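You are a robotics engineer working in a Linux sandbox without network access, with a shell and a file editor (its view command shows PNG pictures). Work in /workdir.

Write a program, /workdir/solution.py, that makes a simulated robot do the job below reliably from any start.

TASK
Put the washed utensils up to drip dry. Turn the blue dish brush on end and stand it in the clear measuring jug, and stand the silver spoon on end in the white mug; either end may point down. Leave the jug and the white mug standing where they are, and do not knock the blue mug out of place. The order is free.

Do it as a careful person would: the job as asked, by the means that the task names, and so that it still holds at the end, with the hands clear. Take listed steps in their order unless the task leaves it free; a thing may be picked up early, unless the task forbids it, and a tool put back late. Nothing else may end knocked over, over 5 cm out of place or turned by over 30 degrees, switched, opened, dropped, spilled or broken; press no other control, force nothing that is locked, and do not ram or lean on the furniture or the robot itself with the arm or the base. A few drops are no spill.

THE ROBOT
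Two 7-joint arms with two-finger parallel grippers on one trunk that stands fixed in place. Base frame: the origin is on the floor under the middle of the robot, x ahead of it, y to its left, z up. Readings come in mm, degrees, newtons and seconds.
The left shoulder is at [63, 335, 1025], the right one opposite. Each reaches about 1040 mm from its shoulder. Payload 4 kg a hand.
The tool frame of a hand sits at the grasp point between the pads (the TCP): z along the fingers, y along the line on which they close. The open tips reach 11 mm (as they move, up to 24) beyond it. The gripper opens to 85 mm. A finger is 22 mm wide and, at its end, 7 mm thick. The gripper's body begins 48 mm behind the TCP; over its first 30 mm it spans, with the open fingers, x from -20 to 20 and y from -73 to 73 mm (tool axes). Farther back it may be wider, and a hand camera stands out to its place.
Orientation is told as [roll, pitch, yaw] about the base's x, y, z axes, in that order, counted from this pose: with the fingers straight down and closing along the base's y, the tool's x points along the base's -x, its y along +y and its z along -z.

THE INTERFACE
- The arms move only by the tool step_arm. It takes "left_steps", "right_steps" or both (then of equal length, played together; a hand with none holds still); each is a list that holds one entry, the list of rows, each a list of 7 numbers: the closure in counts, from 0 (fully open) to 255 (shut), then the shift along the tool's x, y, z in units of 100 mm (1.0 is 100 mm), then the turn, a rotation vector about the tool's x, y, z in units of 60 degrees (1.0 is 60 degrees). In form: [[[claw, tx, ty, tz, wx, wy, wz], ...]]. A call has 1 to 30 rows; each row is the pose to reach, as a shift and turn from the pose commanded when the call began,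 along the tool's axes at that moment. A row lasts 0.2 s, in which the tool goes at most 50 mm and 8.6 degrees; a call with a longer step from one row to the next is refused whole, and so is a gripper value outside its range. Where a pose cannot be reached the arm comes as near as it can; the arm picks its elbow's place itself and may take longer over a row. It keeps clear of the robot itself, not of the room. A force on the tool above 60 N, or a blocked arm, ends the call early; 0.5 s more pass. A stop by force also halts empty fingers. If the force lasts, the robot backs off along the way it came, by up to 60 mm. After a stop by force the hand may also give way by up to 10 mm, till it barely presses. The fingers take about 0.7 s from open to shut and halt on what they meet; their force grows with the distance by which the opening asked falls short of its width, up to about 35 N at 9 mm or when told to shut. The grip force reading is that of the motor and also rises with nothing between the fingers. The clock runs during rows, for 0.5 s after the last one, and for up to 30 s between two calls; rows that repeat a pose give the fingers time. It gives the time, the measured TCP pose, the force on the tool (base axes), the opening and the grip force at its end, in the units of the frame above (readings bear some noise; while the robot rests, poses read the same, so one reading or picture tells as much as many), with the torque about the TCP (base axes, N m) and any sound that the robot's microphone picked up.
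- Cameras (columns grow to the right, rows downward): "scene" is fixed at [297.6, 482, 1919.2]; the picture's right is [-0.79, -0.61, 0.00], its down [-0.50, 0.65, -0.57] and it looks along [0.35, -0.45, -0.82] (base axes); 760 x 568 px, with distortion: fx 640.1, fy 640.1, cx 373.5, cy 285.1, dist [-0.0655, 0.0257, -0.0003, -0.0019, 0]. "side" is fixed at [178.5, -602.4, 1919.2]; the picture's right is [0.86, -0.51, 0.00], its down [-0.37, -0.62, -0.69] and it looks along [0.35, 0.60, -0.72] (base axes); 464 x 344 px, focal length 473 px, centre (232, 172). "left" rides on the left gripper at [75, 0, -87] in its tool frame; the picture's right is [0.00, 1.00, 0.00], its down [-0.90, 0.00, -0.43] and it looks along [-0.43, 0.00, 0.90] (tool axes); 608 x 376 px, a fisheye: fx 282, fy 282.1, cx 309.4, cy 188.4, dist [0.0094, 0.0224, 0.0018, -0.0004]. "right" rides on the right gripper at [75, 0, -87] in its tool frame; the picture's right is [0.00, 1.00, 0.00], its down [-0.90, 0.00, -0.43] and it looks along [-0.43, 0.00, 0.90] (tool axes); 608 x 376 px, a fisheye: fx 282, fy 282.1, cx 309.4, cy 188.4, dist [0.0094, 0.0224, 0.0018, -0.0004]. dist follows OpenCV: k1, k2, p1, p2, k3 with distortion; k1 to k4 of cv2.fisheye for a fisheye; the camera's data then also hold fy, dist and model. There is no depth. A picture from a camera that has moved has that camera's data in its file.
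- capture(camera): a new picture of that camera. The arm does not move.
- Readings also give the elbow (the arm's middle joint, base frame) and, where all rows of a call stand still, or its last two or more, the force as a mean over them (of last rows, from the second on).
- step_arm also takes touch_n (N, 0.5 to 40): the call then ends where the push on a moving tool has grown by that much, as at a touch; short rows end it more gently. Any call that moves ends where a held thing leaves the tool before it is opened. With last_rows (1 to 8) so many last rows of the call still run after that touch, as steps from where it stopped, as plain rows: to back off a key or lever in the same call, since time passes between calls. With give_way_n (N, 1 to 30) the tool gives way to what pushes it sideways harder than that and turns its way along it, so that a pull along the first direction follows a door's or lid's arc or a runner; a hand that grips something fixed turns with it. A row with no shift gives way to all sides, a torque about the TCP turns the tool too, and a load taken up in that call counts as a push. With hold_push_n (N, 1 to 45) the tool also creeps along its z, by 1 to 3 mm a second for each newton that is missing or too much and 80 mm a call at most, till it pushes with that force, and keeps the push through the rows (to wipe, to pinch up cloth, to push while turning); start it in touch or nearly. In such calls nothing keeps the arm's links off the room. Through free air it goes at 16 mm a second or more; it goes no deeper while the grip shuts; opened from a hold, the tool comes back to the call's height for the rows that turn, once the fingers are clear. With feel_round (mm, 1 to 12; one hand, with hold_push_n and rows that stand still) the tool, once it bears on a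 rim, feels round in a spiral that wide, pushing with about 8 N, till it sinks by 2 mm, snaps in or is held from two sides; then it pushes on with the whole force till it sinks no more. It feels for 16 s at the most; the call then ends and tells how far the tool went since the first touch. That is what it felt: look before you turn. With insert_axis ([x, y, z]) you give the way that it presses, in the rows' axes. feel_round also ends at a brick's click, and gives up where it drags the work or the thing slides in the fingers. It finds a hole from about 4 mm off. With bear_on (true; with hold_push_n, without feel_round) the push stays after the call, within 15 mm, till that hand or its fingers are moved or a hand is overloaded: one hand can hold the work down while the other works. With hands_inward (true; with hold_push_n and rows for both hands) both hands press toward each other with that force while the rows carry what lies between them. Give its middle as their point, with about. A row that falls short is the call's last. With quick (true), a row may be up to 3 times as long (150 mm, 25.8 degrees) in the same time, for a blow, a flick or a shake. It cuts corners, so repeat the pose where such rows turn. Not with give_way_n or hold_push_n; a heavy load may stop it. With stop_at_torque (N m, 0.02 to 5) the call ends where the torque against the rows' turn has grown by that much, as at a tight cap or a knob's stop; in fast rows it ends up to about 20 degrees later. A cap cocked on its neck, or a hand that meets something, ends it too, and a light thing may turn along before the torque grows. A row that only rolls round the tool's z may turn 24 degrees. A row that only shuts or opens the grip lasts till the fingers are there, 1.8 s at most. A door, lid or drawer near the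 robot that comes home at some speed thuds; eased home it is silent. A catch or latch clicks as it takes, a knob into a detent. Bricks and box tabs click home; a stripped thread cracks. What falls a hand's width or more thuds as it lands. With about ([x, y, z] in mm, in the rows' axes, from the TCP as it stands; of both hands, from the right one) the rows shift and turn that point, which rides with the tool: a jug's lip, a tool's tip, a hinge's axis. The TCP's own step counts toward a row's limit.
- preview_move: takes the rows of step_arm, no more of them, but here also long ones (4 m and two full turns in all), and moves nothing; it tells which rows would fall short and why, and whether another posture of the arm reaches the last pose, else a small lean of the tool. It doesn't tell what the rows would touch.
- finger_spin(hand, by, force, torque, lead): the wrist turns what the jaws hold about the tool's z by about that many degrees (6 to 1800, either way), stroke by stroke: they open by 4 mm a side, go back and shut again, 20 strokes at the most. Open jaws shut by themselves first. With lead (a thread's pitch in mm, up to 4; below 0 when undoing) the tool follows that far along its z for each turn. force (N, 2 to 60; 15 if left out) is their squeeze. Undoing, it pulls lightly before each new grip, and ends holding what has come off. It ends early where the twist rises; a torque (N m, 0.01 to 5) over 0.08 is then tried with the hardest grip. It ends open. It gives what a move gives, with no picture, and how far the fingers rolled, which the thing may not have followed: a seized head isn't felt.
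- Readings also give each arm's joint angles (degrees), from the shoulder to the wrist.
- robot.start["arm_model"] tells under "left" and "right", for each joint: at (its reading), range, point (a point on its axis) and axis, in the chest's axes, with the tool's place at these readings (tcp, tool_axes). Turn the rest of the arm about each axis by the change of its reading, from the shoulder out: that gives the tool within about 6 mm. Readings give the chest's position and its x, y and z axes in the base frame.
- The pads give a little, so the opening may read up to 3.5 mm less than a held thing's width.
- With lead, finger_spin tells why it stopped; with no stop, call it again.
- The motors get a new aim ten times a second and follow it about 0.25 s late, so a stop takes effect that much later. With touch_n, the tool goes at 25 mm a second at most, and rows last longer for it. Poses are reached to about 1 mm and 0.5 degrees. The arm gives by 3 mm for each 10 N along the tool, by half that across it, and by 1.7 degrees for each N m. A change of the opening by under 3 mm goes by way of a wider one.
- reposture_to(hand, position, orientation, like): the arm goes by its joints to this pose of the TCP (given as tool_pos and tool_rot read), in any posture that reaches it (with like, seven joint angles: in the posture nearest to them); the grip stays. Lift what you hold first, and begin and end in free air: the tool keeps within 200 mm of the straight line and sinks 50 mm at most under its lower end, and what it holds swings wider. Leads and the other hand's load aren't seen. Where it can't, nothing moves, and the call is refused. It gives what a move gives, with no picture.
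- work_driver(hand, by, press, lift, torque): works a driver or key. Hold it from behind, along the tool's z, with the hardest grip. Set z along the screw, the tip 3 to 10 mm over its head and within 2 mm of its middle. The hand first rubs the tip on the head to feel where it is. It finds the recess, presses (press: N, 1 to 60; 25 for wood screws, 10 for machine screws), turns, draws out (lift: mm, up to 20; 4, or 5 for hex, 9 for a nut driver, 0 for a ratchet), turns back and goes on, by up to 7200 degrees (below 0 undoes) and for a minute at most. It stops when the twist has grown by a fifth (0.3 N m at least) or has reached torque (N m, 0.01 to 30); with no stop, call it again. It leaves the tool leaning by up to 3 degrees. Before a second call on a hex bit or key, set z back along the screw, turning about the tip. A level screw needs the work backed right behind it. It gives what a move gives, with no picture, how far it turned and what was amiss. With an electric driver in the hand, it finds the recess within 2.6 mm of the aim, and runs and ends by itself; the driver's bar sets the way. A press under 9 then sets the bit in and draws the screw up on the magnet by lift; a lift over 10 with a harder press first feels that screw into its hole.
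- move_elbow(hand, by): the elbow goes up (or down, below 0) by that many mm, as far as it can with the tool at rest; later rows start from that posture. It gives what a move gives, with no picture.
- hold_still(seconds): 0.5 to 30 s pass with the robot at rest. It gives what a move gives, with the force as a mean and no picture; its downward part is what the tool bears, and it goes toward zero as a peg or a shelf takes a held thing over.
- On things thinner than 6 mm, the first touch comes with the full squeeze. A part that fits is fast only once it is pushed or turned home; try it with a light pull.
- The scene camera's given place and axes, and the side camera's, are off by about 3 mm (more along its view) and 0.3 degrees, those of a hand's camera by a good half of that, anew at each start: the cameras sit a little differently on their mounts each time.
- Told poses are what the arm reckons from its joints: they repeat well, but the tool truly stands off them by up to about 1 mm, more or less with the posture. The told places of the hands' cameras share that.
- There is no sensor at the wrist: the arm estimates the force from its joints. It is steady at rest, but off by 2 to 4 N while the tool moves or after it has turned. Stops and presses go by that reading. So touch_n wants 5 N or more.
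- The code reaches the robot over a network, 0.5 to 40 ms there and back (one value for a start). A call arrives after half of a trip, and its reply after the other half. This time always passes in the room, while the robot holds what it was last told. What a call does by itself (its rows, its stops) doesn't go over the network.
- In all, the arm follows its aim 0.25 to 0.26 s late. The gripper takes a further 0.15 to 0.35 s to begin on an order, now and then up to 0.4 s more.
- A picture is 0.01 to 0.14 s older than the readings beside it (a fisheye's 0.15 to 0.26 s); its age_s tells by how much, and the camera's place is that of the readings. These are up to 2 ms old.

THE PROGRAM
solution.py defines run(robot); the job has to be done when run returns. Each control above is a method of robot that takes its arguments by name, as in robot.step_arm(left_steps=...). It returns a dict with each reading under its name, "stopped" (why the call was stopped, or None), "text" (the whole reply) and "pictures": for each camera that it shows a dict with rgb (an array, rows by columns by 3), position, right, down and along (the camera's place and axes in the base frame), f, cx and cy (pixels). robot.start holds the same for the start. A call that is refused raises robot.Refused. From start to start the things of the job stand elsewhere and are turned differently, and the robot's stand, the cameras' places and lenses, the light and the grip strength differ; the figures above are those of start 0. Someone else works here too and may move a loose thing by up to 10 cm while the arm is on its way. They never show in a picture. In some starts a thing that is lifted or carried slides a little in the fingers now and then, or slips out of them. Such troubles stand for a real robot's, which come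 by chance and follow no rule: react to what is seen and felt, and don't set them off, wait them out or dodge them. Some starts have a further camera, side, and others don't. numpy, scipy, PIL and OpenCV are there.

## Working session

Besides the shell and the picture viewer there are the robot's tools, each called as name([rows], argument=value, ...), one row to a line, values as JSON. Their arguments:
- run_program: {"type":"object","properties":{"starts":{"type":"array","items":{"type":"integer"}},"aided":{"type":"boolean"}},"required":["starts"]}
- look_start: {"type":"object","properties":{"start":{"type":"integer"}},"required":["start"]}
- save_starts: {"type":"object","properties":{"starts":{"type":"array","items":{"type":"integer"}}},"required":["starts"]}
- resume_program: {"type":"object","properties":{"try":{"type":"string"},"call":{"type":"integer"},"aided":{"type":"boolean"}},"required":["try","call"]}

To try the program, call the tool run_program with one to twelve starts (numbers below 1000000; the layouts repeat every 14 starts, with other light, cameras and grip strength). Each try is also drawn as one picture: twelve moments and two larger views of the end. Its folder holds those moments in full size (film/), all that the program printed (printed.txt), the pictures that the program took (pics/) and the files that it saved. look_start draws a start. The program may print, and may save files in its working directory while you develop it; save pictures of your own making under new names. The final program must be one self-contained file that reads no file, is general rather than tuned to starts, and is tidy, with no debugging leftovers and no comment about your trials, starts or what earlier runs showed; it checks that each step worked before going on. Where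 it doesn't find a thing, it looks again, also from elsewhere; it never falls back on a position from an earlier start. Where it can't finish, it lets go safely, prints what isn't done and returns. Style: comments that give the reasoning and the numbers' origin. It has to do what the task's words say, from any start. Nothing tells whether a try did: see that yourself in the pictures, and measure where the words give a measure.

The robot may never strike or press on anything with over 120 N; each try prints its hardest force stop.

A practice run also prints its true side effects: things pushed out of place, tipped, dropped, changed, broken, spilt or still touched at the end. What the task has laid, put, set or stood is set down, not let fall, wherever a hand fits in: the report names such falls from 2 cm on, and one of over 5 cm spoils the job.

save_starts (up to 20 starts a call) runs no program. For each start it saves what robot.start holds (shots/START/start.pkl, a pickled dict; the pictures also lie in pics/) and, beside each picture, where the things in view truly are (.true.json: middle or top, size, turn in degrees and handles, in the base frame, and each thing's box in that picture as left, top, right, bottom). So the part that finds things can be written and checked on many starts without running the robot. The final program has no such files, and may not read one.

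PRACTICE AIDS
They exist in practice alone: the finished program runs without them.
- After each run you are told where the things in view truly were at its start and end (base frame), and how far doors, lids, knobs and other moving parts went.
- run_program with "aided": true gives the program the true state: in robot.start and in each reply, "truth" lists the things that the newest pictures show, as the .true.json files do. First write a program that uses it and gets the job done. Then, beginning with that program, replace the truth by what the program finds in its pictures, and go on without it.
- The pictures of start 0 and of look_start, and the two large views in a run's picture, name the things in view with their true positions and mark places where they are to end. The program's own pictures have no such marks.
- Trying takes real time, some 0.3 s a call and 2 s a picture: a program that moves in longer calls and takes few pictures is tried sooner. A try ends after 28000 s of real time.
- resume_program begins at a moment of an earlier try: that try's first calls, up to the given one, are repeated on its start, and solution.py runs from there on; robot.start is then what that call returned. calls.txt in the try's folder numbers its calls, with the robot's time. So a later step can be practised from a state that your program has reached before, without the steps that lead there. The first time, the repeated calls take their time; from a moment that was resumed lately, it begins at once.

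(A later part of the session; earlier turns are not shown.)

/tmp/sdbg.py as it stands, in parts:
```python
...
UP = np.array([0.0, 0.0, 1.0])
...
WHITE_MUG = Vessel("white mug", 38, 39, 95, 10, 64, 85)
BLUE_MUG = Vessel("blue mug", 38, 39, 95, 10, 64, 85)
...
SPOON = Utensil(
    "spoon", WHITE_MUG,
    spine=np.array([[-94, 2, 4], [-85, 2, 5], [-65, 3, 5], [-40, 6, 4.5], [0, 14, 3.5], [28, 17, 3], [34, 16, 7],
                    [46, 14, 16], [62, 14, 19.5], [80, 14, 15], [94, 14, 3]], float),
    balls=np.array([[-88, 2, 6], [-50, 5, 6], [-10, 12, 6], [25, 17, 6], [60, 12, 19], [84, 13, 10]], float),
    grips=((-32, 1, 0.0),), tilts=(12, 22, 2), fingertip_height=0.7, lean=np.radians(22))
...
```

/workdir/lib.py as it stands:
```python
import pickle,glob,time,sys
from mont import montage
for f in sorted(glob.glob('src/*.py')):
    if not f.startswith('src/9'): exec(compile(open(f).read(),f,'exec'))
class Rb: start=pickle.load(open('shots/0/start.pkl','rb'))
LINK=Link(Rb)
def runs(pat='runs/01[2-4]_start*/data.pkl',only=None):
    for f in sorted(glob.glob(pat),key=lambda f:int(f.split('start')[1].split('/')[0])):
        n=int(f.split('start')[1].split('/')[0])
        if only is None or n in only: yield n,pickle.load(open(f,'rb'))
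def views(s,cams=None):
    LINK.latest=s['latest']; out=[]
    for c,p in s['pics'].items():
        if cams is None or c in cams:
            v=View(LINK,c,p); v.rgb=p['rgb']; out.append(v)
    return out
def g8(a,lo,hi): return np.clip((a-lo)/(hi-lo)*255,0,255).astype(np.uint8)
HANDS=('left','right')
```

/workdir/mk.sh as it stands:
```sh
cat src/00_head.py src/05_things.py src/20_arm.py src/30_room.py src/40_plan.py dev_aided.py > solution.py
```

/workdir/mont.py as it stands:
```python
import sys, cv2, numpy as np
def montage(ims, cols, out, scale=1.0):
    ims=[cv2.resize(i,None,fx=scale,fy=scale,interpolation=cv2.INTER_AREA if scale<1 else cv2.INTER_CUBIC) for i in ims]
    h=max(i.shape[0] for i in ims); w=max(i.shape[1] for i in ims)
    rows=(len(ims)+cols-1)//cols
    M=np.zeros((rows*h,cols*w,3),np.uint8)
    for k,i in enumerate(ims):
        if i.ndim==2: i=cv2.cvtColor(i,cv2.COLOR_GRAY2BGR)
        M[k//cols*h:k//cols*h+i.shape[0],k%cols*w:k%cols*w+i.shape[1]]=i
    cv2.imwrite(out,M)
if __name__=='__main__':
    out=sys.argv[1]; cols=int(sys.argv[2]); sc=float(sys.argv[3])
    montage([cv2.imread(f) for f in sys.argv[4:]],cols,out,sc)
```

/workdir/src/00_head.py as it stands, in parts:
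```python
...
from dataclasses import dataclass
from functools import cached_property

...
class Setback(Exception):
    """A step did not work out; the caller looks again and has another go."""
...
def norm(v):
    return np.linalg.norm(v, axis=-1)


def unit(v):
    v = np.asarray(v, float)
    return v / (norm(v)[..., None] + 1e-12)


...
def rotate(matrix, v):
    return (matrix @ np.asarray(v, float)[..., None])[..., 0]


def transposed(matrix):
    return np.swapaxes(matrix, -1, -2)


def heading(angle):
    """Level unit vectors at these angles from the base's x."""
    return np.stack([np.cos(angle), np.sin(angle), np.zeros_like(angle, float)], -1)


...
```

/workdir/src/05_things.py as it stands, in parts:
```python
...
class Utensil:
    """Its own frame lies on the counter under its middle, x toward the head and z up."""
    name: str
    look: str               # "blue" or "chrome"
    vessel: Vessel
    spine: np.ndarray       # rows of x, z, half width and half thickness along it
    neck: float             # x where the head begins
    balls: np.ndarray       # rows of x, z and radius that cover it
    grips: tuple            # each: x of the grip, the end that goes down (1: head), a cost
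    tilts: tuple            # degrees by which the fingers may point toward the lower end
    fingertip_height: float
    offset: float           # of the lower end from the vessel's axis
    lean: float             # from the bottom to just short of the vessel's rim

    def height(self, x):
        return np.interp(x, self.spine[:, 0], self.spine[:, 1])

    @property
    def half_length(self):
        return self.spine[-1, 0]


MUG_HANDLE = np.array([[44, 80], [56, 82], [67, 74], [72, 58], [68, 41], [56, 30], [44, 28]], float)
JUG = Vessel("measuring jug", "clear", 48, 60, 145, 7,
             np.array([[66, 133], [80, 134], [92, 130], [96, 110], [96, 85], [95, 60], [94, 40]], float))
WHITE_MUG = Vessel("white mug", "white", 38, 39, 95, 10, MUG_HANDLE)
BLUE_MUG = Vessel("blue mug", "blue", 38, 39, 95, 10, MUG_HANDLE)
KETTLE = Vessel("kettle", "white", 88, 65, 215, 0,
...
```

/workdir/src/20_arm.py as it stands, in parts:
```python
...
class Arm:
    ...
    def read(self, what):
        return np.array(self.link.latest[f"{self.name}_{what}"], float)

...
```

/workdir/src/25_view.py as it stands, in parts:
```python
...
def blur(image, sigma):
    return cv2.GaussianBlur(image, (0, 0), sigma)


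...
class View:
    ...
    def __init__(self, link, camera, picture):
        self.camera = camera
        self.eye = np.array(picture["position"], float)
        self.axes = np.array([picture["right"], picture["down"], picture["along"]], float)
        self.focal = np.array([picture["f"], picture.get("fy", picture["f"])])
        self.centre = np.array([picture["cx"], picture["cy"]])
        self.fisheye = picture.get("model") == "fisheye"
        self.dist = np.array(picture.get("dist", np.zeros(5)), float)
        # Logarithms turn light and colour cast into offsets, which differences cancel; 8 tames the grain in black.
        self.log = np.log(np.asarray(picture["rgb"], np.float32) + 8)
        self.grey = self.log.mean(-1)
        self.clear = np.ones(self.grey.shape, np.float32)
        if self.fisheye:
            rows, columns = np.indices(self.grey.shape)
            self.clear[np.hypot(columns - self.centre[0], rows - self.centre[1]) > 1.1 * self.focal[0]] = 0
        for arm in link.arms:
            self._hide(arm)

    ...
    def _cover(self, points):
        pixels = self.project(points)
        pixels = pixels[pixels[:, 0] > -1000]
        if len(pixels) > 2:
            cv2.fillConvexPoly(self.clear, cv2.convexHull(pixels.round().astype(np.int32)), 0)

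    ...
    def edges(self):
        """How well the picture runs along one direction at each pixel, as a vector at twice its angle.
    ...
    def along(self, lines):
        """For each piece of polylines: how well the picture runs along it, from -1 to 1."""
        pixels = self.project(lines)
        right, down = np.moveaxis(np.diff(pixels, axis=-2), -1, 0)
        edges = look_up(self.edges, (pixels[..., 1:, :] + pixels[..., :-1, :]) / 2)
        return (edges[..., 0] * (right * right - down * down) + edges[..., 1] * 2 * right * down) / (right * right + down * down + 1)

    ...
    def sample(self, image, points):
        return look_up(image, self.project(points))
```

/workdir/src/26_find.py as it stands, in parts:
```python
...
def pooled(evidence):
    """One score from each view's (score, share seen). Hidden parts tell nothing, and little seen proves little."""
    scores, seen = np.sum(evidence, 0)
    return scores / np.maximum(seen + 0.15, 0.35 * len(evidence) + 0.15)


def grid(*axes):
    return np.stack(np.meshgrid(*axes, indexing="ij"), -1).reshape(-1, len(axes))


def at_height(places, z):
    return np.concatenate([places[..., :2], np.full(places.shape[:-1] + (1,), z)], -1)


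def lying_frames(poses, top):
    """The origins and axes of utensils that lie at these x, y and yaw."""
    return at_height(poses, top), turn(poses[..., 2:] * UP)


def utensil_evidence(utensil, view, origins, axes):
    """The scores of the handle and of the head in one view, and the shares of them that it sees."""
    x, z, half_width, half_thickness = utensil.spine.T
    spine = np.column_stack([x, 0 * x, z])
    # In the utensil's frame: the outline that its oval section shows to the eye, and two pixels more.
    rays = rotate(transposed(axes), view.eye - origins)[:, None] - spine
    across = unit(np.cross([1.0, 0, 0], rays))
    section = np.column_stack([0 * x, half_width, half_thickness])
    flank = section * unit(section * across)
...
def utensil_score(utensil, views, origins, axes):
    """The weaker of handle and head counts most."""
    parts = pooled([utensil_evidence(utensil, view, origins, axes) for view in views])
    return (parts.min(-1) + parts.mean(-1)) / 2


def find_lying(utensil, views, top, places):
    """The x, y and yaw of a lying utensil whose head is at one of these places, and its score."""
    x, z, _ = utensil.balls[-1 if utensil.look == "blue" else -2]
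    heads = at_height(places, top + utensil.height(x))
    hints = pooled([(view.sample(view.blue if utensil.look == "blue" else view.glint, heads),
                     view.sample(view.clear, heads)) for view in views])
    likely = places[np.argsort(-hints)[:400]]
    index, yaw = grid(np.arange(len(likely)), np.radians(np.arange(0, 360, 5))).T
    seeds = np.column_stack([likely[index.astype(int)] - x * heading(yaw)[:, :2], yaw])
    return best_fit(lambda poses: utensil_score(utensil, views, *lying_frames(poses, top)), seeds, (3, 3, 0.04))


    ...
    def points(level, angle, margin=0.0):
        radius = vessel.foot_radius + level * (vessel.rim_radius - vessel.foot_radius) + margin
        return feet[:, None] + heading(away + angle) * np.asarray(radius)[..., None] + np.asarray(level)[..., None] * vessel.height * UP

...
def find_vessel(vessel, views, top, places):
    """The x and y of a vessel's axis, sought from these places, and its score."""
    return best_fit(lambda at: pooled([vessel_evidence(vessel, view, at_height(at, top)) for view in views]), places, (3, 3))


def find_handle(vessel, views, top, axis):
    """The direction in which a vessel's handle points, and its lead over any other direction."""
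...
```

View /workdir/v/a.png

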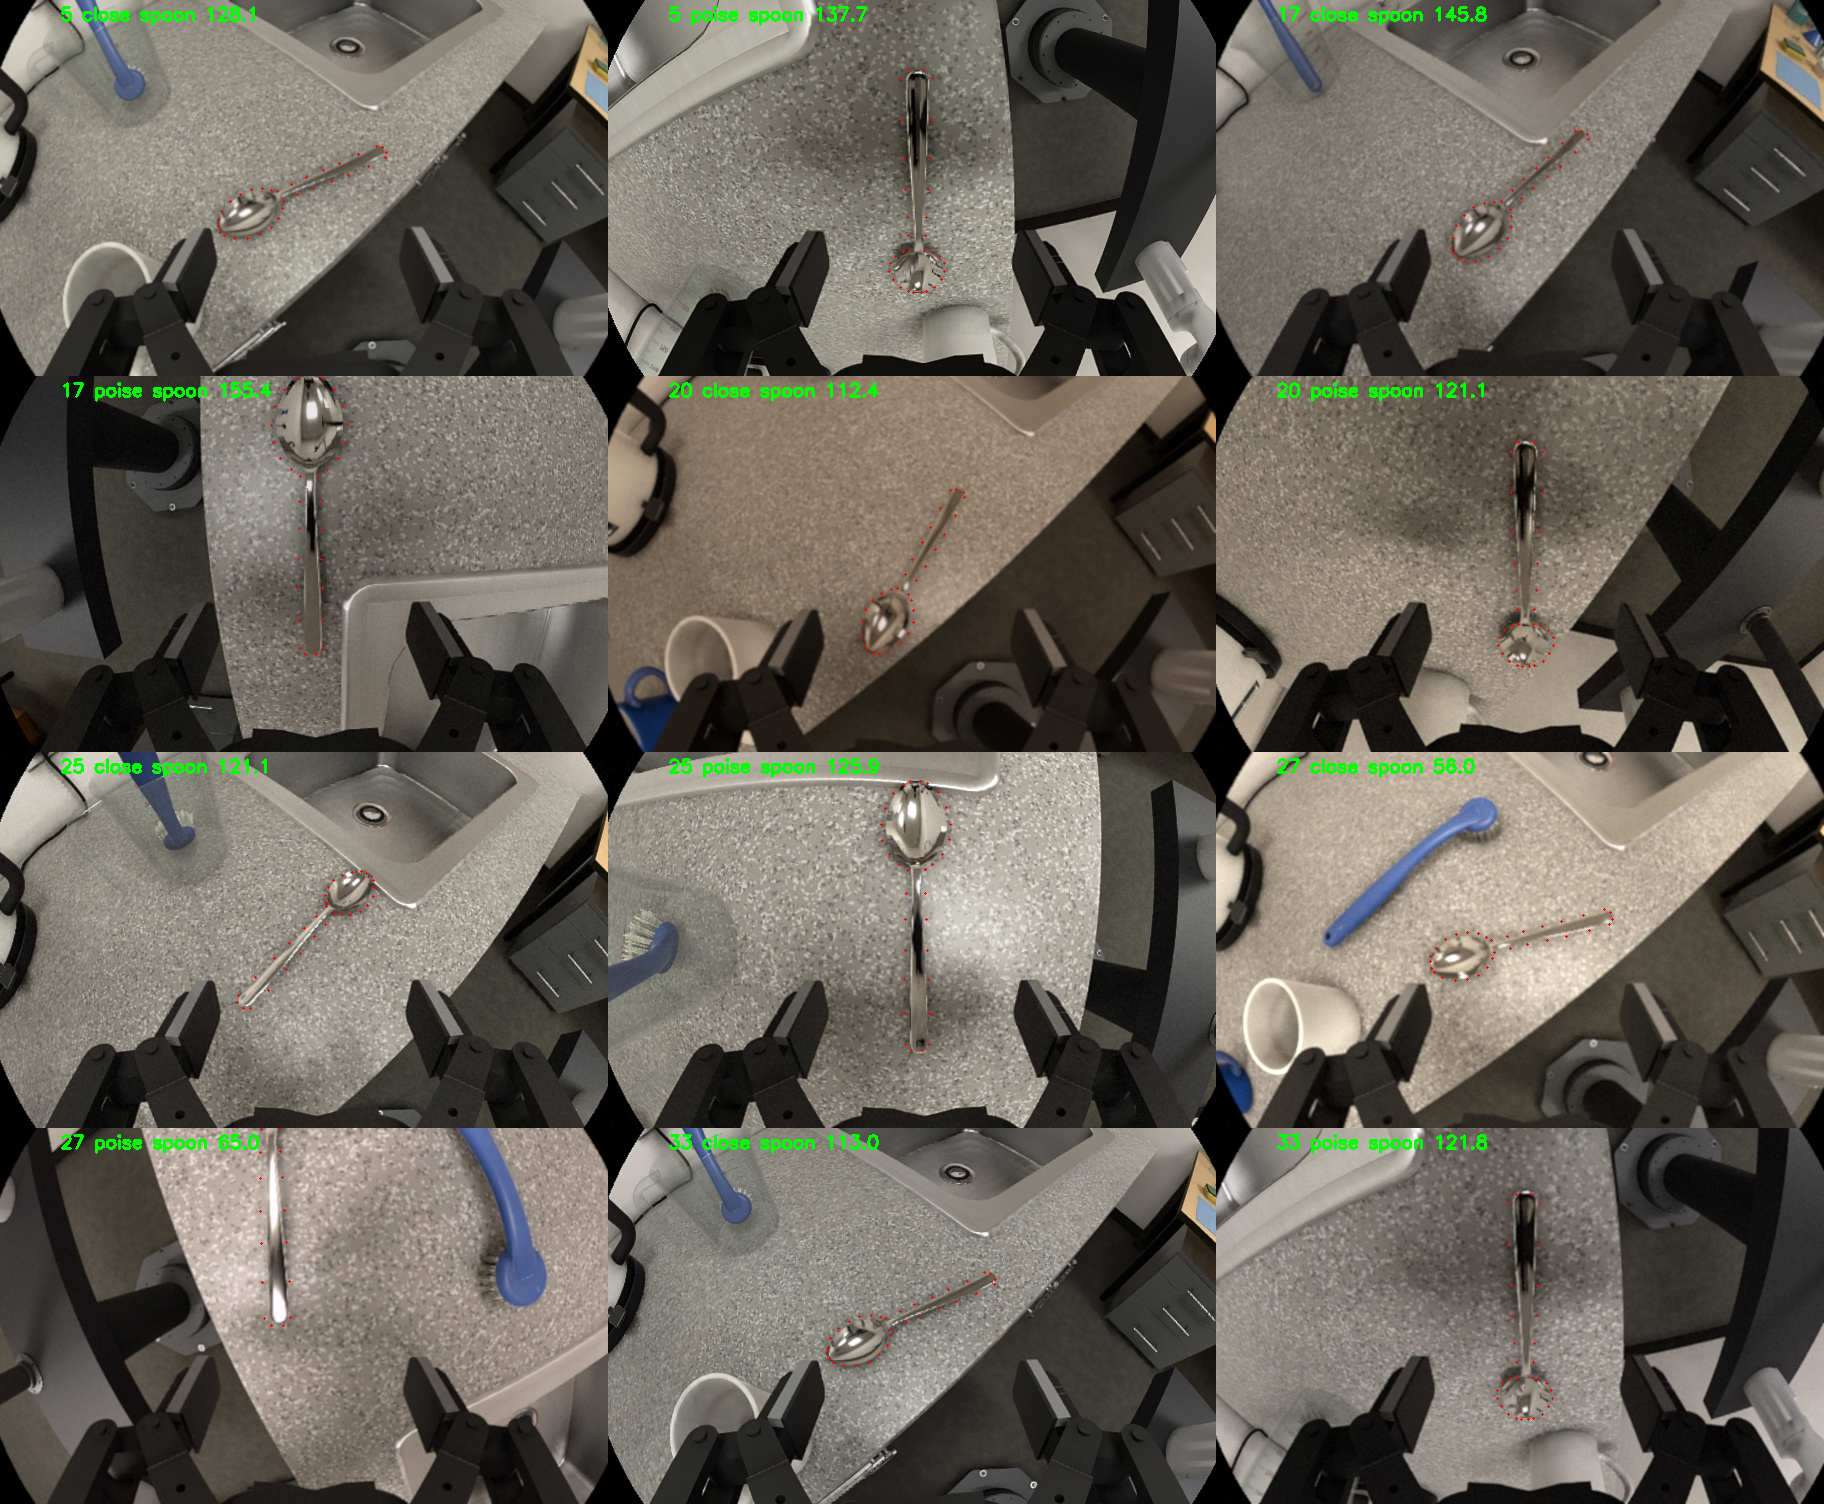

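```bash
cd /workdir && cat > e7.py <<'E'
from lib import *
def wrap(a): return (np.degrees(a)+180)%360-180
def cover(v,ves,at,h):
    ring=heading(np.linspace(0,6.28,16)); c=at_height(at,910)
    v._cover(np.concatenate([c+ring*(ves.foot_radius+5),c+ring*(ves.rim_radius+6)+(ves.height+3)*UP]))
    line=c+heading(np.array(h))*ves.handle[:,:1]+ves.handle[:,1:]*UP
    v._cover((line[:,None]+ring*14).reshape(-1,3))
S=SPOON.spine; L=np.concatenate([[0],np.cumsum(norm(np.diff(S[:,[0,2]],axis=0)))]); t=np.linspace(0,L[-1],38)
SP=np.column_stack([np.interp(t,L,c) for c in S.T])
NAMES='h_out h_mid b_out b_glint goes0 goes1 sur_edge sur_glint step h_dark b_dev h_blue b_mid endcap h_dev sur_dev'.split()
def feats(view,origins,axes):
    x,z,hw,ht=SP.T; spine=np.column_stack([x,0*x,z])
    rays = rotate(transposed(axes), view.eye - origins)[:, None] - spine
    across = unit(np.cross([1.0, 0, 0], rays)); section = np.column_stack([0 * x, hw, ht]); flank = section * unit(section * across)
    margin = 1 + 1.5 * norm(rays)[..., None] / view.focal[0]
    placed=lambda p: origins[:, None] + p @ transposed(axes)
    sides=lambda o: np.stack([placed(spine+o),placed(spine-o)],1)
    if not hasattr(view,'soft'): view.soft=blur(view.grey,1.2); view.mag=np.hypot(view.edges[...,0],view.edges[...,1]); view.soft2=blur(view.grey,2.5)
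    out=sides(flank); H=x<30; Hs=H[:-1]; al=view.along(out).mean(1); mid=view.along(placed(spine+0*flank)); band=sides(flank+across*(3*margin+3))
    seen=view.sample(view.clear,out).mean(1); sh,sb=seen[:,H].mean(1),seen[:,~H].mean(1); sn=np.minimum(seen[:,1:],seen[:,:-1])
    beyond = np.array([[[sign * (x[-1] + more), 0, z[end]] for more in (8, 16,24, 32, 40,48)] for sign, end in ((-1, 0), (1, -1))])
    goes=[np.maximum(0,view.along(placed(l)).mean(-1)-.1) for l in beyond]
    gb=view.sample(view.soft2,band); cb=view.sample(view.clear,band); both=cb.min(1); lev=np.median(gb,axis=(1,2))
    gi=view.sample(view.soft,sides(.5*flank)); dev=np.minimum(np.abs(gi-lev[:,None,None])/.25,1).mean(1)*seen
    f=[(al*sn)[:,Hs].mean(1),(mid*sn)[:,Hs].mean(1),(al*sn)[:,~Hs].mean(1),(view.sample(view.glint,sides(.5*flank)).mean(1)*seen)[:,~H].mean(1),goes[0]*sh,goes[1]*sb,
       (view.sample(view.mag,band).mean(1)*seen).mean(1),(view.sample(view.glint,band).mean(1)*seen).mean(1),
       (np.minimum(np.abs(gb[:,0]-gb[:,1])/.5,1)*both).mean(1),(np.clip((lev[:,None]-gi.mean(1))/1.,0,1)*seen)[:,H].mean(1),dev[:,~H].mean(1),view.sample(view.blue,out).mean((1,2)),
       (mid*sn)[:,~Hs].mean(1),(al*sn)[:,0],dev[:,H].mean(1),(np.minimum(np.abs(gb-lev[:,None,None])/.5,1)*cb).mean((1,2))]
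    a=(sh+sb)/2
    return np.stack(f,-1),np.stack([sh,sh,sb,sb,sh,sb,a,a,a,sh,sb,a,sb,sh,sh,a],-1)
def F(V,poses): return pooled([feats(v,*lying_frames(poses,910)) for v in V])
def sets_of(d):
    V=[v for s in d[:5] if s['tag'] in('park','survey') for v in views(s)]; T=d[0]['truth']
    mid=np.mean([t['centre'] for k,t in T.items() if k in('spoon','dish brush','white mug','measuring jug')],0)
    places=grid(np.arange(-330,380,6),np.arange(-420,420,6))+mid[:2]
    p,sc=find_vessel(KETTLE,V,910,places[::3]); h,lead=find_handle(KETTLE,V,910,p)
    sets=[('survey',[v for s in d[:5] if s['tag'] in('park','survey') for v in views(s)],T)]
    for tag,cams in(('close spoon',HANDS),('poise spoon',HANDS),('end dish brush',('scene','side'))):
        ss=[s for s in d if s['tag']==tag]
        if ss: sets.append((tag[:5],views(ss[-1],cams),ss[-1]['truth']))
    for name,V,T in sets:
        for v in V:
            cover(v,KETTLE,p,h)
            for u in(WHITE_MUG,BLUE_MUG): cover(v,u,T[u.name]['axis_at'],np.radians(T[u.name]['yaw']))
        t=T['spoon']; yield name,V,places,np.array([*t['centre'][:2],np.radians(t['yaw'])])
if __name__=='__main__':
    X=[];Y=[];G=[]; rng=np.random.default_rng(0)
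    for n,d in runs():
        for name,V,places,true in sets_of(d):
            sc=lambda p: utensil_score(SPOON,V,*lying_frames(p,910))
            c=true+rng.normal(size=(300,3))*[2,2,.015]; pos=c[np.argsort(-sc(c))[:3]]
            heads=at_height(places,924); hints=pooled([(v.sample(v.glint,heads),v.sample(v.clear,heads)) for v in V]); likely=places[np.argsort(-hints)[:700]]
            i,yaw=grid(np.arange(len(likely)),np.radians(np.arange(0,360,6))).T; seeds=np.column_stack([likely[i.astype(int)]-60*heading(yaw)[:,:2],yaw])
            seeds=seeds[(norm(seeds[:,:2]-true[:2])>14)|(np.cos(seeds[:,2]-true[2])<.98)]
            val=np.concatenate([sc(p) for p in np.array_split(seeds,20)]); neg=seeds[np.argsort(-val)[:300]]
            X+=[F(V,pos),F(V,neg)]; Y+=[1]*3+[0]*300; G+=[(n,name)]*303
    pickle.dump((np.concatenate(X),np.array(Y),G),open('v/feat.pkl','wb'))
E
timeout 570 python3 e7.py; cat > e8.py <<'E'
import pickle,numpy as np
from scipy.optimize import minimize
X,Y,G=pickle.load(open('v/feat.pkl','rb')); N='h_out h_mid b_out b_glint goes0 goes1 sur_edge sur_glint step h_dark b_dev h_blue b_mid endcap h_dev sur_dev'.split()
for i,n in enumerate(N): print(f'{n:10s} pos {X[Y==1,i].mean():.2f}±{X[Y==1,i].std():.2f} neg {X[Y==0,i].mean():.2f}±{X[Y==0,i].std():.2f}')
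def fit(cols):
    A=X[:,cols].reshape(-1,303,len(cols))
    def loss(w):
        s=A@w; return np.mean(np.logaddexp.reduce(s,1)-s[:,:3].mean(1))+.002*w@w
    r=minimize(loss,np.zeros(len(cols))); s=A@r.x/np.abs(r.x).max(); m=s[:,:3].max(1)-s[:,3:].max(1)
    return r.fun,r.x/np.abs(r.x).max(),m,s
cols=[]
for k in range(9):
    b=min((fit(cols+[c])[0],c) for c in range(16) if c not in cols)[1]; cols.append(b); f,w,m,s=fit(cols)
    print('%.3f'%f,{N[c]:round(float(x),2) for c,x in zip(cols,w)},np.percentile(m,[0,5,25,50]).round(2))
E
python3 e8.py
```

```text
h_out      pos 0.47±0.12 neg 0.30±0.15
h_mid      pos 0.41±0.14 neg 0.31±0.17
b_out      pos 0.30±0.08 neg 0.16±0.08
b_glint    pos 0.67±0.17 neg 0.48±0.18
goes0      pos 0.02±0.04 neg 0.04±0.10
goes1      pos 0.01±0.03 neg 0.04±0.09
sur_edge   pos 0.27±0.05 neg 0.32±0.13
sur_glint  pos 0.36±0.09 neg 0.27±0.14
step       pos 0.17±0.09 neg 0.45±0.25
h_dark     pos 0.19±0.12 neg 0.16±0.17
b_dev      pos 0.59±0.11 neg 0.61±0.19
h_blue     pos 0.00±0.00 neg 0.00±0.02
b_mid      pos 0.01±0.12 neg 0.17±0.18
endcap     pos 0.18±0.17 neg 0.01±0.11
h_dev      pos 0.61±0.15 neg 0.57±0.19
sur_dev    pos 0.17±0.09 neg 0.38±0.20
4.437 {'b_glint': 1.0} [-0.57 -0.14 -0.06 -0.01]
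3.574 {'b_glint': 1.0, 'h_out': 0.64} [-0.87 -0.09 -0.01  0.05]
2.937 {'b_glint': 1.0, 'h_out': 0.75, 'step': -0.6} [-0.85 -0.05  0.04  0.08]
2.636 {'b_glint': 1.0, 'h_out': 0.78, 'step': -0.69, 'b_out': 0.8} [-1.13 -0.03  0.11  0.2 ]
2.452 {'b_glint': 1.0, 'h_out': 0.96, 'step': -0.82, 'b_out': 0.84, 'b_mid': -0.61} [-0.97  0.05  0.15  0.27]
2.352 {'b_glint': 0.97, 'h_out': 1.0, 'step': -0.91, 'b_out': 0.93, 'b_mid': -0.62, 'sur_glint': 0.69} [-0.83  0.03  0.19  0.29]
2.287 {'b_glint': 1.0, 'h_out': 0.93, 'step': -0.96, 'b_out': 0.97, 'b_mid': -0.62, 'sur_glint': 0.72, 'endcap': 0.43} [-0.67 -0.02  0.19  0.36]
2.256 {'b_glint': 1.0, 'h_out': 0.93, 'step': -0.8, 'b_out': 0.97, 'b_mid': -0.64, 'sur_glint': 0.71, 'endcap': 0.43, 'sur_dev': -0.45} [-0.65 -0.04  0.19  0.37]
2.245 {'b_glint': 1.0, 'h_out': 0.84, 'step': -0.83, 'b_out': 0.97, 'b_mid': -0.63, 'sur_glint': 0.67, 'endcap': 0.42, 'sur_dev': -0.48, 'h_dev': 0.2} [-0.7  -0.03  0.2   0.36]
```

```bash
cd /workdir && python3 - <<'E'
s=open('src/26_find.py').read()
a=s.index('def utensil_evidence'); b=s.index('def find_lying')
s=s[:a]+'''def utensil_evidence(utensil, view, origins, axes, lying):
    x, z, half_width, half_thickness = utensil.stations.T
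    spine = np.column_stack([x, 0 * x, z])
    # In the utensil's frame: the outline that its oval section shows to the eye, and a margin of two pixels or so.
    rays = rotate(transposed(axes), view.eye - origins)[:, None] - spine
    across = unit(np.cross([1.0, 0, 0], rays))
    section = np.column_stack([0 * x, half_width, half_thickness])
    flank = section * unit(section * across)
    margin = 1 + 1.5 * norm(rays)[..., None] / view.focal[0]

    def sides(offsets, middle=spine):
        return origins[:, None, None] + np.stack([middle + offsets, middle - offsets], 1) @ transposed(axes)[:, None]

    if utensil.look == "blue":
        ends = np.outer(np.sign(x) * (np.abs(x) > 0.92 * utensil.half_length), [1, 0, 0])
        inside, outside = sides(0.75 * flank), sides(flank + margin * across, spine + margin * ends)
        seen = view.sample(view.clear, inside) * view.sample(view.clear, outside)
        return ((view.sample(view.blue, inside) - view.sample(view.blue, outside)) * seen).mean((1, 2)), seen.mean((1, 2))
    # Chrome mirrors the room, so only its outline tells, and the glints in its bowl. Handle and bowl count alike.
    bowl = x[:-1] > utensil.neck
    outline, inside = sides(flank), sides(0.5 * flank)
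    fit = view.along(outline) + bowl * (view.sample(view.glint, inside)[..., 1:] - 0.35) * (1.0 if lying else 0.3)
    if lying:
        # An edge of the sink or the counter runs on through the bowl, and is brighter on one side.
        beside = view.sample(view.soft, sides(flank + 3 * (margin + 1) * across))[..., 1:]
        fit -= 0.6 * bowl * view.along(sides(0 * flank)[:, :1]) + 0.9 * np.minimum(np.abs(np.diff(beside, axis=1)), 0.5)
    seen = view.sample(view.clear, outline)
    weights = np.minimum(seen[..., 1:], seen[..., :-1]) / np.where(bowl, bowl.sum(), (~bowl).sum()) / 4
    return (fit * weights).sum((1, 2)), weights.sum((1, 2))


def utensil_score(utensil, views, origins, axes, lying=False):
    return pooled([utensil_evidence(utensil, view, origins, axes, lying) for view in views])


'''+s[b:]
s=s.replace("*lying_frames(poses, top)), seeds","*lying_frames(poses, top), True), seeds")
open('src/26_find.py','w').write(s)
s=open('src/05_things.py').read()
s=s.replace('''    @property
    def half_length(self):
        return self.spine[-1, 0]
''','''    @property
    def half_length(self):
        return self.spine[-1, 0]

    @cached_property
    def stations(self):
        """The spine's rows at even steps along the outline."""
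        way = np.concatenate([[0], np.cumsum(norm(np.diff(self.spine[:, ::2], axis=0)))])
        return np.column_stack([np.interp(np.linspace(0, way[-1], 38), way, column) for column in self.spine.T])
''')
open('src/05_things.py','w').write(s)
s=open('src/25_view.py').read()
s=s.replace('''        self.clear = np.ones(''','''        self.soft = blur(self.grey, 2.5)
        self.clear = np.ones(''')
open('src/25_view.py','w').write(s)
E
sed -i 's/^for n,d in runs():/for n,d in runs(only=eval(sys.argv[1])):/' e5.py; export OMP_NUM_THREADS=1; (timeout 570 python3 e5.py "[1,5,14,16,17,18,20,21]" > v/o1 &  timeout 570 python3 e5.py "range(22,40)" > v/o2; wait); cat v/o1 v/o2
```

```text
  1 | survey  4.6  -1 0.63 f 0.55 [ 642. -156.] | close  0.9  -1 0.56 f 0.50 [ 625. -298.] | poise  3.2  -0 0.50 f 0.15  | end d  2.3  -2 0.70 f 0.43 
  5 | survey 127.7 -160 0.59 f 0.51 [862. 230.] | close  1.9  -0 0.59 f 0.53 [ 624. -240.] | poise  2.6   0 0.41 f 0.42 [1041.  -30.] | end d  1.7  -4 0.60 f 0.49 
 14 | survey  2.3   1 0.58 f 0.49 [859. 236.] | close  2.7   1 0.55 f 0.37  | poise  2.1   0 0.46 f 0.20  | end d  7.2  -0 0.62 f 0.55 [840. 225.]
 16 | survey  2.0  -1 0.51 f 0.45 [855. 187.] | close  1.8  -0 0.67 f 0.50  | poise 129.1 -177 0.55 f 0.25  | end d  3.6  -4 0.57 f 0.46 
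 17 | survey  4.4  -0 0.58 f 0.47  | close  3.1  -0 0.66 f 0.52  | poise  1.3   1 0.48 f 0.18  | end d  3.3  -1 0.52 f 0.57 [849. 190.]
 18 | survey  5.6  -0 0.59 f 0.51 [ 665. -113.] | close  3.3  -1 0.61 f 0.50  | poise  0.7  -1 0.47 f 0.13  | end d  6.1  -1 0.66 f 0.47 
 20 | survey  2.5  -2 0.64 f 0.54  | close  1.5  -1 0.66 f 0.47  | poise  2.8  -1 0.42 f 0.21  | end d  3.6  -3 0.44 f 0.50 [842. 189.]
 21 | survey  4.0  -1 0.62 f 0.46  | close  1.8  -0 0.58 f 0.48  | poise  1.4   0 0.51 f 0.22 
 22 | survey  7.2   2 0.40 f 0.54 [ 785. -110.] | close  4.3   1 0.49 f 0.51 [ 626. -251.] | poise  7.2   0 0.38 f 0.24  | end d  8.5   5 0.48 f 0.57 [987. 188.]
 23 | survey  4.8   2 0.60 f 0.51 [368. 559.] | close  5.4   1 0.64 f 0.40  | poise  4.1   1 0.52 f 0.23  | end d  2.6   2 0.54 f 0.49 [952. 742.]
 24 | survey  0.9  -1 0.57 f 0.52 [613. -59.] | close  2.9  -1 0.50 f 0.59 [1036.  165.] | poise  1.7   0 0.46 f 0.24  | end d 136.1 147 0.43 f 0.38 [ 541. -109.]
 25 | survey  2.3   2 0.56 f 0.48 [685. -64.] | close  4.2   2 0.50 f 0.58 [1050.  127.] | poise  0.5   2 0.48 f 0.18  | end d  4.8   1 0.58 f 0.48 
 26 | survey  2.5   2 0.52 f 0.47 [679. -98.] | close  3.1   2 0.54 f 0.46 [1050.  109.] | poise  5.3   1 0.58 f 0.22  | end d  2.2  -1 0.55 f 0.62 [838. 244.]
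 27 | survey  4.1  -1 0.66 f 0.52  | close  1.9   0 0.53 f 0.79 [ 728. -310.] | poise  2.2   0 0.52 f 0.22 
 29 | survey  4.7  -0 0.57 f 0.51 [863. 184.] | close  2.9  -1 0.51 f 0.50 [ 630. -303.] | poise  2.6  -0 0.53 f 0.20  | end d  3.9  -1 0.52 f 0.57 [ 806. -427.]
 33 | survey 129.6 -162 0.66 f 0.51  | close  0.9  -0 0.56 f 0.50 [ 625. -242.] | poise  1.1   0 0.47 f 0.42 [1035.  -34.] | end d  3.5  -5 0.59 f 0.46 
```

```bash
cd /workdir && cat > src/27_counter.py <<'E'
# ---------------------------------------------------------------- the counter

CELL = 2.0              # the size of the counter's speckles


def speckle(view, plane):
    """The fine grain that a view shows on a level grid, scaled to the same strength everywhere."""
    grey = view.sample(view.grey, plane)
    grain = blur(grey, 0.9) - blur(grey, 3)
    return grain / np.sqrt(blur(grain * grain, 4) + 1e-5) * (view.sample(view.clear * (view.blue < 0.1), plane) > 0.99)


def level_grid(middle, half_size, z):
    steps = np.arange(-half_size, half_size, CELL)
    return at_height(grid(steps, steps) + middle[:2], z).reshape(len(steps), len(steps), 3)


def measure_top(views, middle):
    """The height at which the views' speckles agree best, within 70 mm of middle's."""
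    heights, agreement = middle[2] + np.arange(-70, 71, 2.0), []
    for z in heights:
        grains = np.array([speckle(view, level_grid(middle, 200, z)) for view in views])
        agreement.append((grains.sum(0) ** 2 - (grains ** 2).sum(0)).mean())
    return heights[np.argmax(ndimage.gaussian_filter1d(agreement, 1.0))]


def depth_in(mask):
    return cv2.distanceTransform(np.pad(mask, 1).astype(np.uint8), cv2.DIST_L2, 5)[1:-1, 1:-1] * CELL


def rounded(mask, radius):
    """The part of a mask that discs of this radius can cover."""
    return cv2.distanceTransform((depth_in(mask) < radius).astype(np.uint8), cv2.DIST_L2, 5) * CELL <= radius


class Counter:
    """A map of the worktop without its sink: it is where the views show the same speckles."""

    def __init__(self, views, middle):
        self.plane = level_grid(middle, 620, middle[2])
        # The cameras disagree by up to 4 mm, so shifts of two cells are allowed.
        matches = [np.max([cv2.blur(a * np.roll(b, shift, (0, 1)), (17, 17)) for shift in grid(*[range(-2, 3)] * 2)], 0)
                   for a, b in combinations([speckle(view, self.plane) for view in views], 2)]
        # Edges at the counter's height agree too, but they have a direction.
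        lined = (sum(view.sample(norm(blur(view.edges, 2.5)), self.plane) for view in views)
                 / (sum(view.sample(view.clear, self.plane) for view in views) + 1e-3))
        parts, _ = ndimage.label(rounded((np.sort(matches, 0)[-2] > 0.45) & (lined < 0.3), 14))
        sizes = np.bincount(parts.ravel()) * CELL ** 2
        bare = (parts > 0) & (sizes[parts] > 6000)
        if not bare.any():
            raise Setback("the counter was not found")
        hull = np.zeros(bare.shape, np.uint8)
        cv2.fillConvexPoly(hull, cv2.convexHull(np.argwhere(bare)[:, ::-1].astype(np.int32)), 1)
        # Gaps as small as the utensils and mugs are counter; the sink is not.
        counter = (hull > 0) & ~rounded((hull > 0) & ~bare, 75)
        self.depth = depth_in(counter) - cv2.distanceTransform((~counter).astype(np.uint8), cv2.DIST_L2, 5) * CELL
        self.bare = bare

    def inland(self, points):
        """How far points lie inside the counter's edge; below 0 outside."""
        index = np.clip(((points[..., :2] - self.plane[0, 0, :2]) / CELL).astype(int), 0, len(self.plane) - 1)
        return self.depth[index[..., 0], index[..., 1]]

    def places(self, pitch, inland):
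        step = round(pitch / CELL)
        return self.plane[::step, ::step, :2][self.depth[::step, ::step] > inland]


E
sed -i 's/^from functools import cached_property/from functools import cached_property\nfrom itertools import combinations/' src/00_head.py
cat > e9.py <<'E'
from lib import *
ims=[]
for n,d in runs():
    t0=time.time(); V=[v for s in d[:5] if s['tag'] in('park','survey') for v in views(s)]; T=d[0]['truth']
    mid=np.mean([t['centre'] for k,t in T.items() if k in('spoon','dish brush','white mug','measuring jug')],0); mid[2]=900
    mid[2]=measure_top(V,mid); t1=time.time(); C=Counter(V,mid); print(n,mid[2],'%.1f %.1f'%(t1-t0,time.time()-t1))
    im=V[0].sample(V[0].rgb,C.plane)//2+V[1].sample(V[1].rgb,C.plane)//2; im=im[...,::-1].copy(); im[C.bare,1]=200; im[np.abs(C.depth)<3]=(0,0,255)
    ims.append(im[::-1,::-1][60:520])
montage(ims,4,'v/a.png',.7)
E
python3 e9.py
```

```text
1 912.0 1.7 1.1
5 908.0 1.6 0.7
14 916.0 1.6 0.9
16 912.0 1.7 0.8
17 910.0 1.7 0.9
18 914.0 1.6 0.8
20 910.0 1.7 0.8
21 914.0 1.7 0.9
22 914.0 1.6 0.8
23 920.0 1.7 0.8
24 914.0 1.8 0.9
25 912.0 1.8 0.9
26 914.0 1.8 0.9
27 912.0 1.9 0.9
29 918.0 1.8 1.0
33 914.0 1.9 1.0
```

View /workdir/v/a.png

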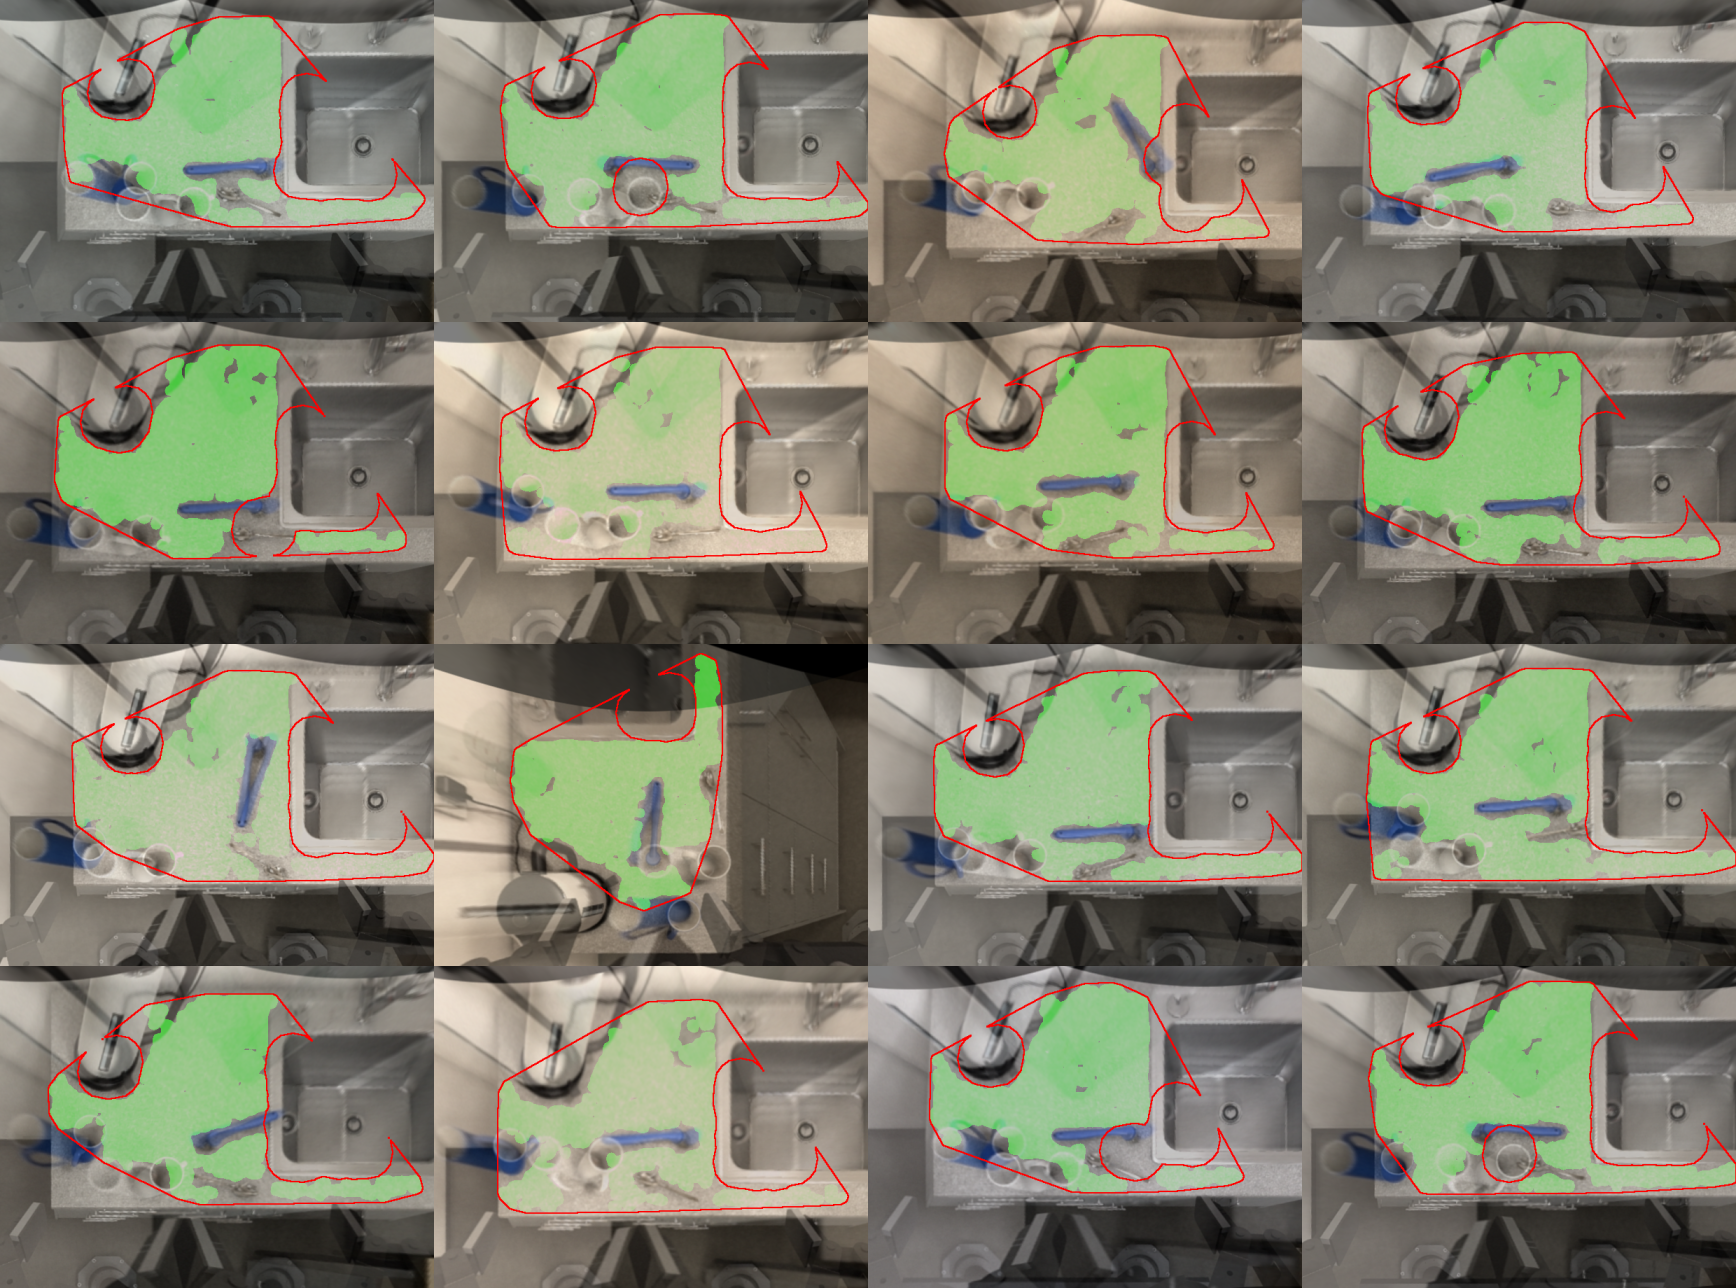

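```bash
cd /workdir && python3 - <<'E'
s=open('src/27_counter.py').read()
a=s.index("        # Edges at the counter's height"); b=s.index("        sizes =")
s=s[:a]+"        parts, _ = ndimage.label(rounded(np.max(matches, 0) > 0.5, 12))\n"+s[b:]
s=s.replace("(view.sample(view.clear * (view.blue < 0.1), plane) > 0.99)","(view.sample(view.unlined, plane) > 0.99)")
s=s.replace("""        counter = (hull > 0) & ~rounded((hull > 0) & ~bare, 75)
""","""        gaps = (hull > 0) & ~bare
        counter = (hull > 0) & ~ndimage.binary_propagation(depth_in(gaps) > 85, mask=rounded(gaps, 45))
""")
s=s.replace("sizes[parts] > 6000","sizes[parts] > 3000")
open('src/27_counter.py','w').write(s)
s=open('src/25_view.py').read()
s=s.replace('''    @cached_property
    def glint''','''    @cached_property
    def unlined(self):
        """1 where no edge runs."""
        return self.clear * (norm(blur(self.edges, 2.5)) < 0.4)

    @cached_property
    def glint''')
open('src/25_view.py','w').write(s)
E
python3 e9.py | tr '\n' ';'
```

```text
1 912.0 1.9 0.8;5 908.0 1.6 0.6;14 916.0 1.7 0.6;16 912.0 1.7 0.7;17 910.0 1.7 0.7;18 914.0 1.8 0.7;20 910.0 1.8 0.7;21 914.0 1.8 0.6;22 914.0 1.7 0.7;23 920.0 1.8 0.7;24 914.0 1.7 0.6;25 912.0 1.7 0.7;26 914.0 1.7 0.6;27 912.0 1.7 0.7;29 918.0 1.7 0.6;33 914.0 1.7 0.6;
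```

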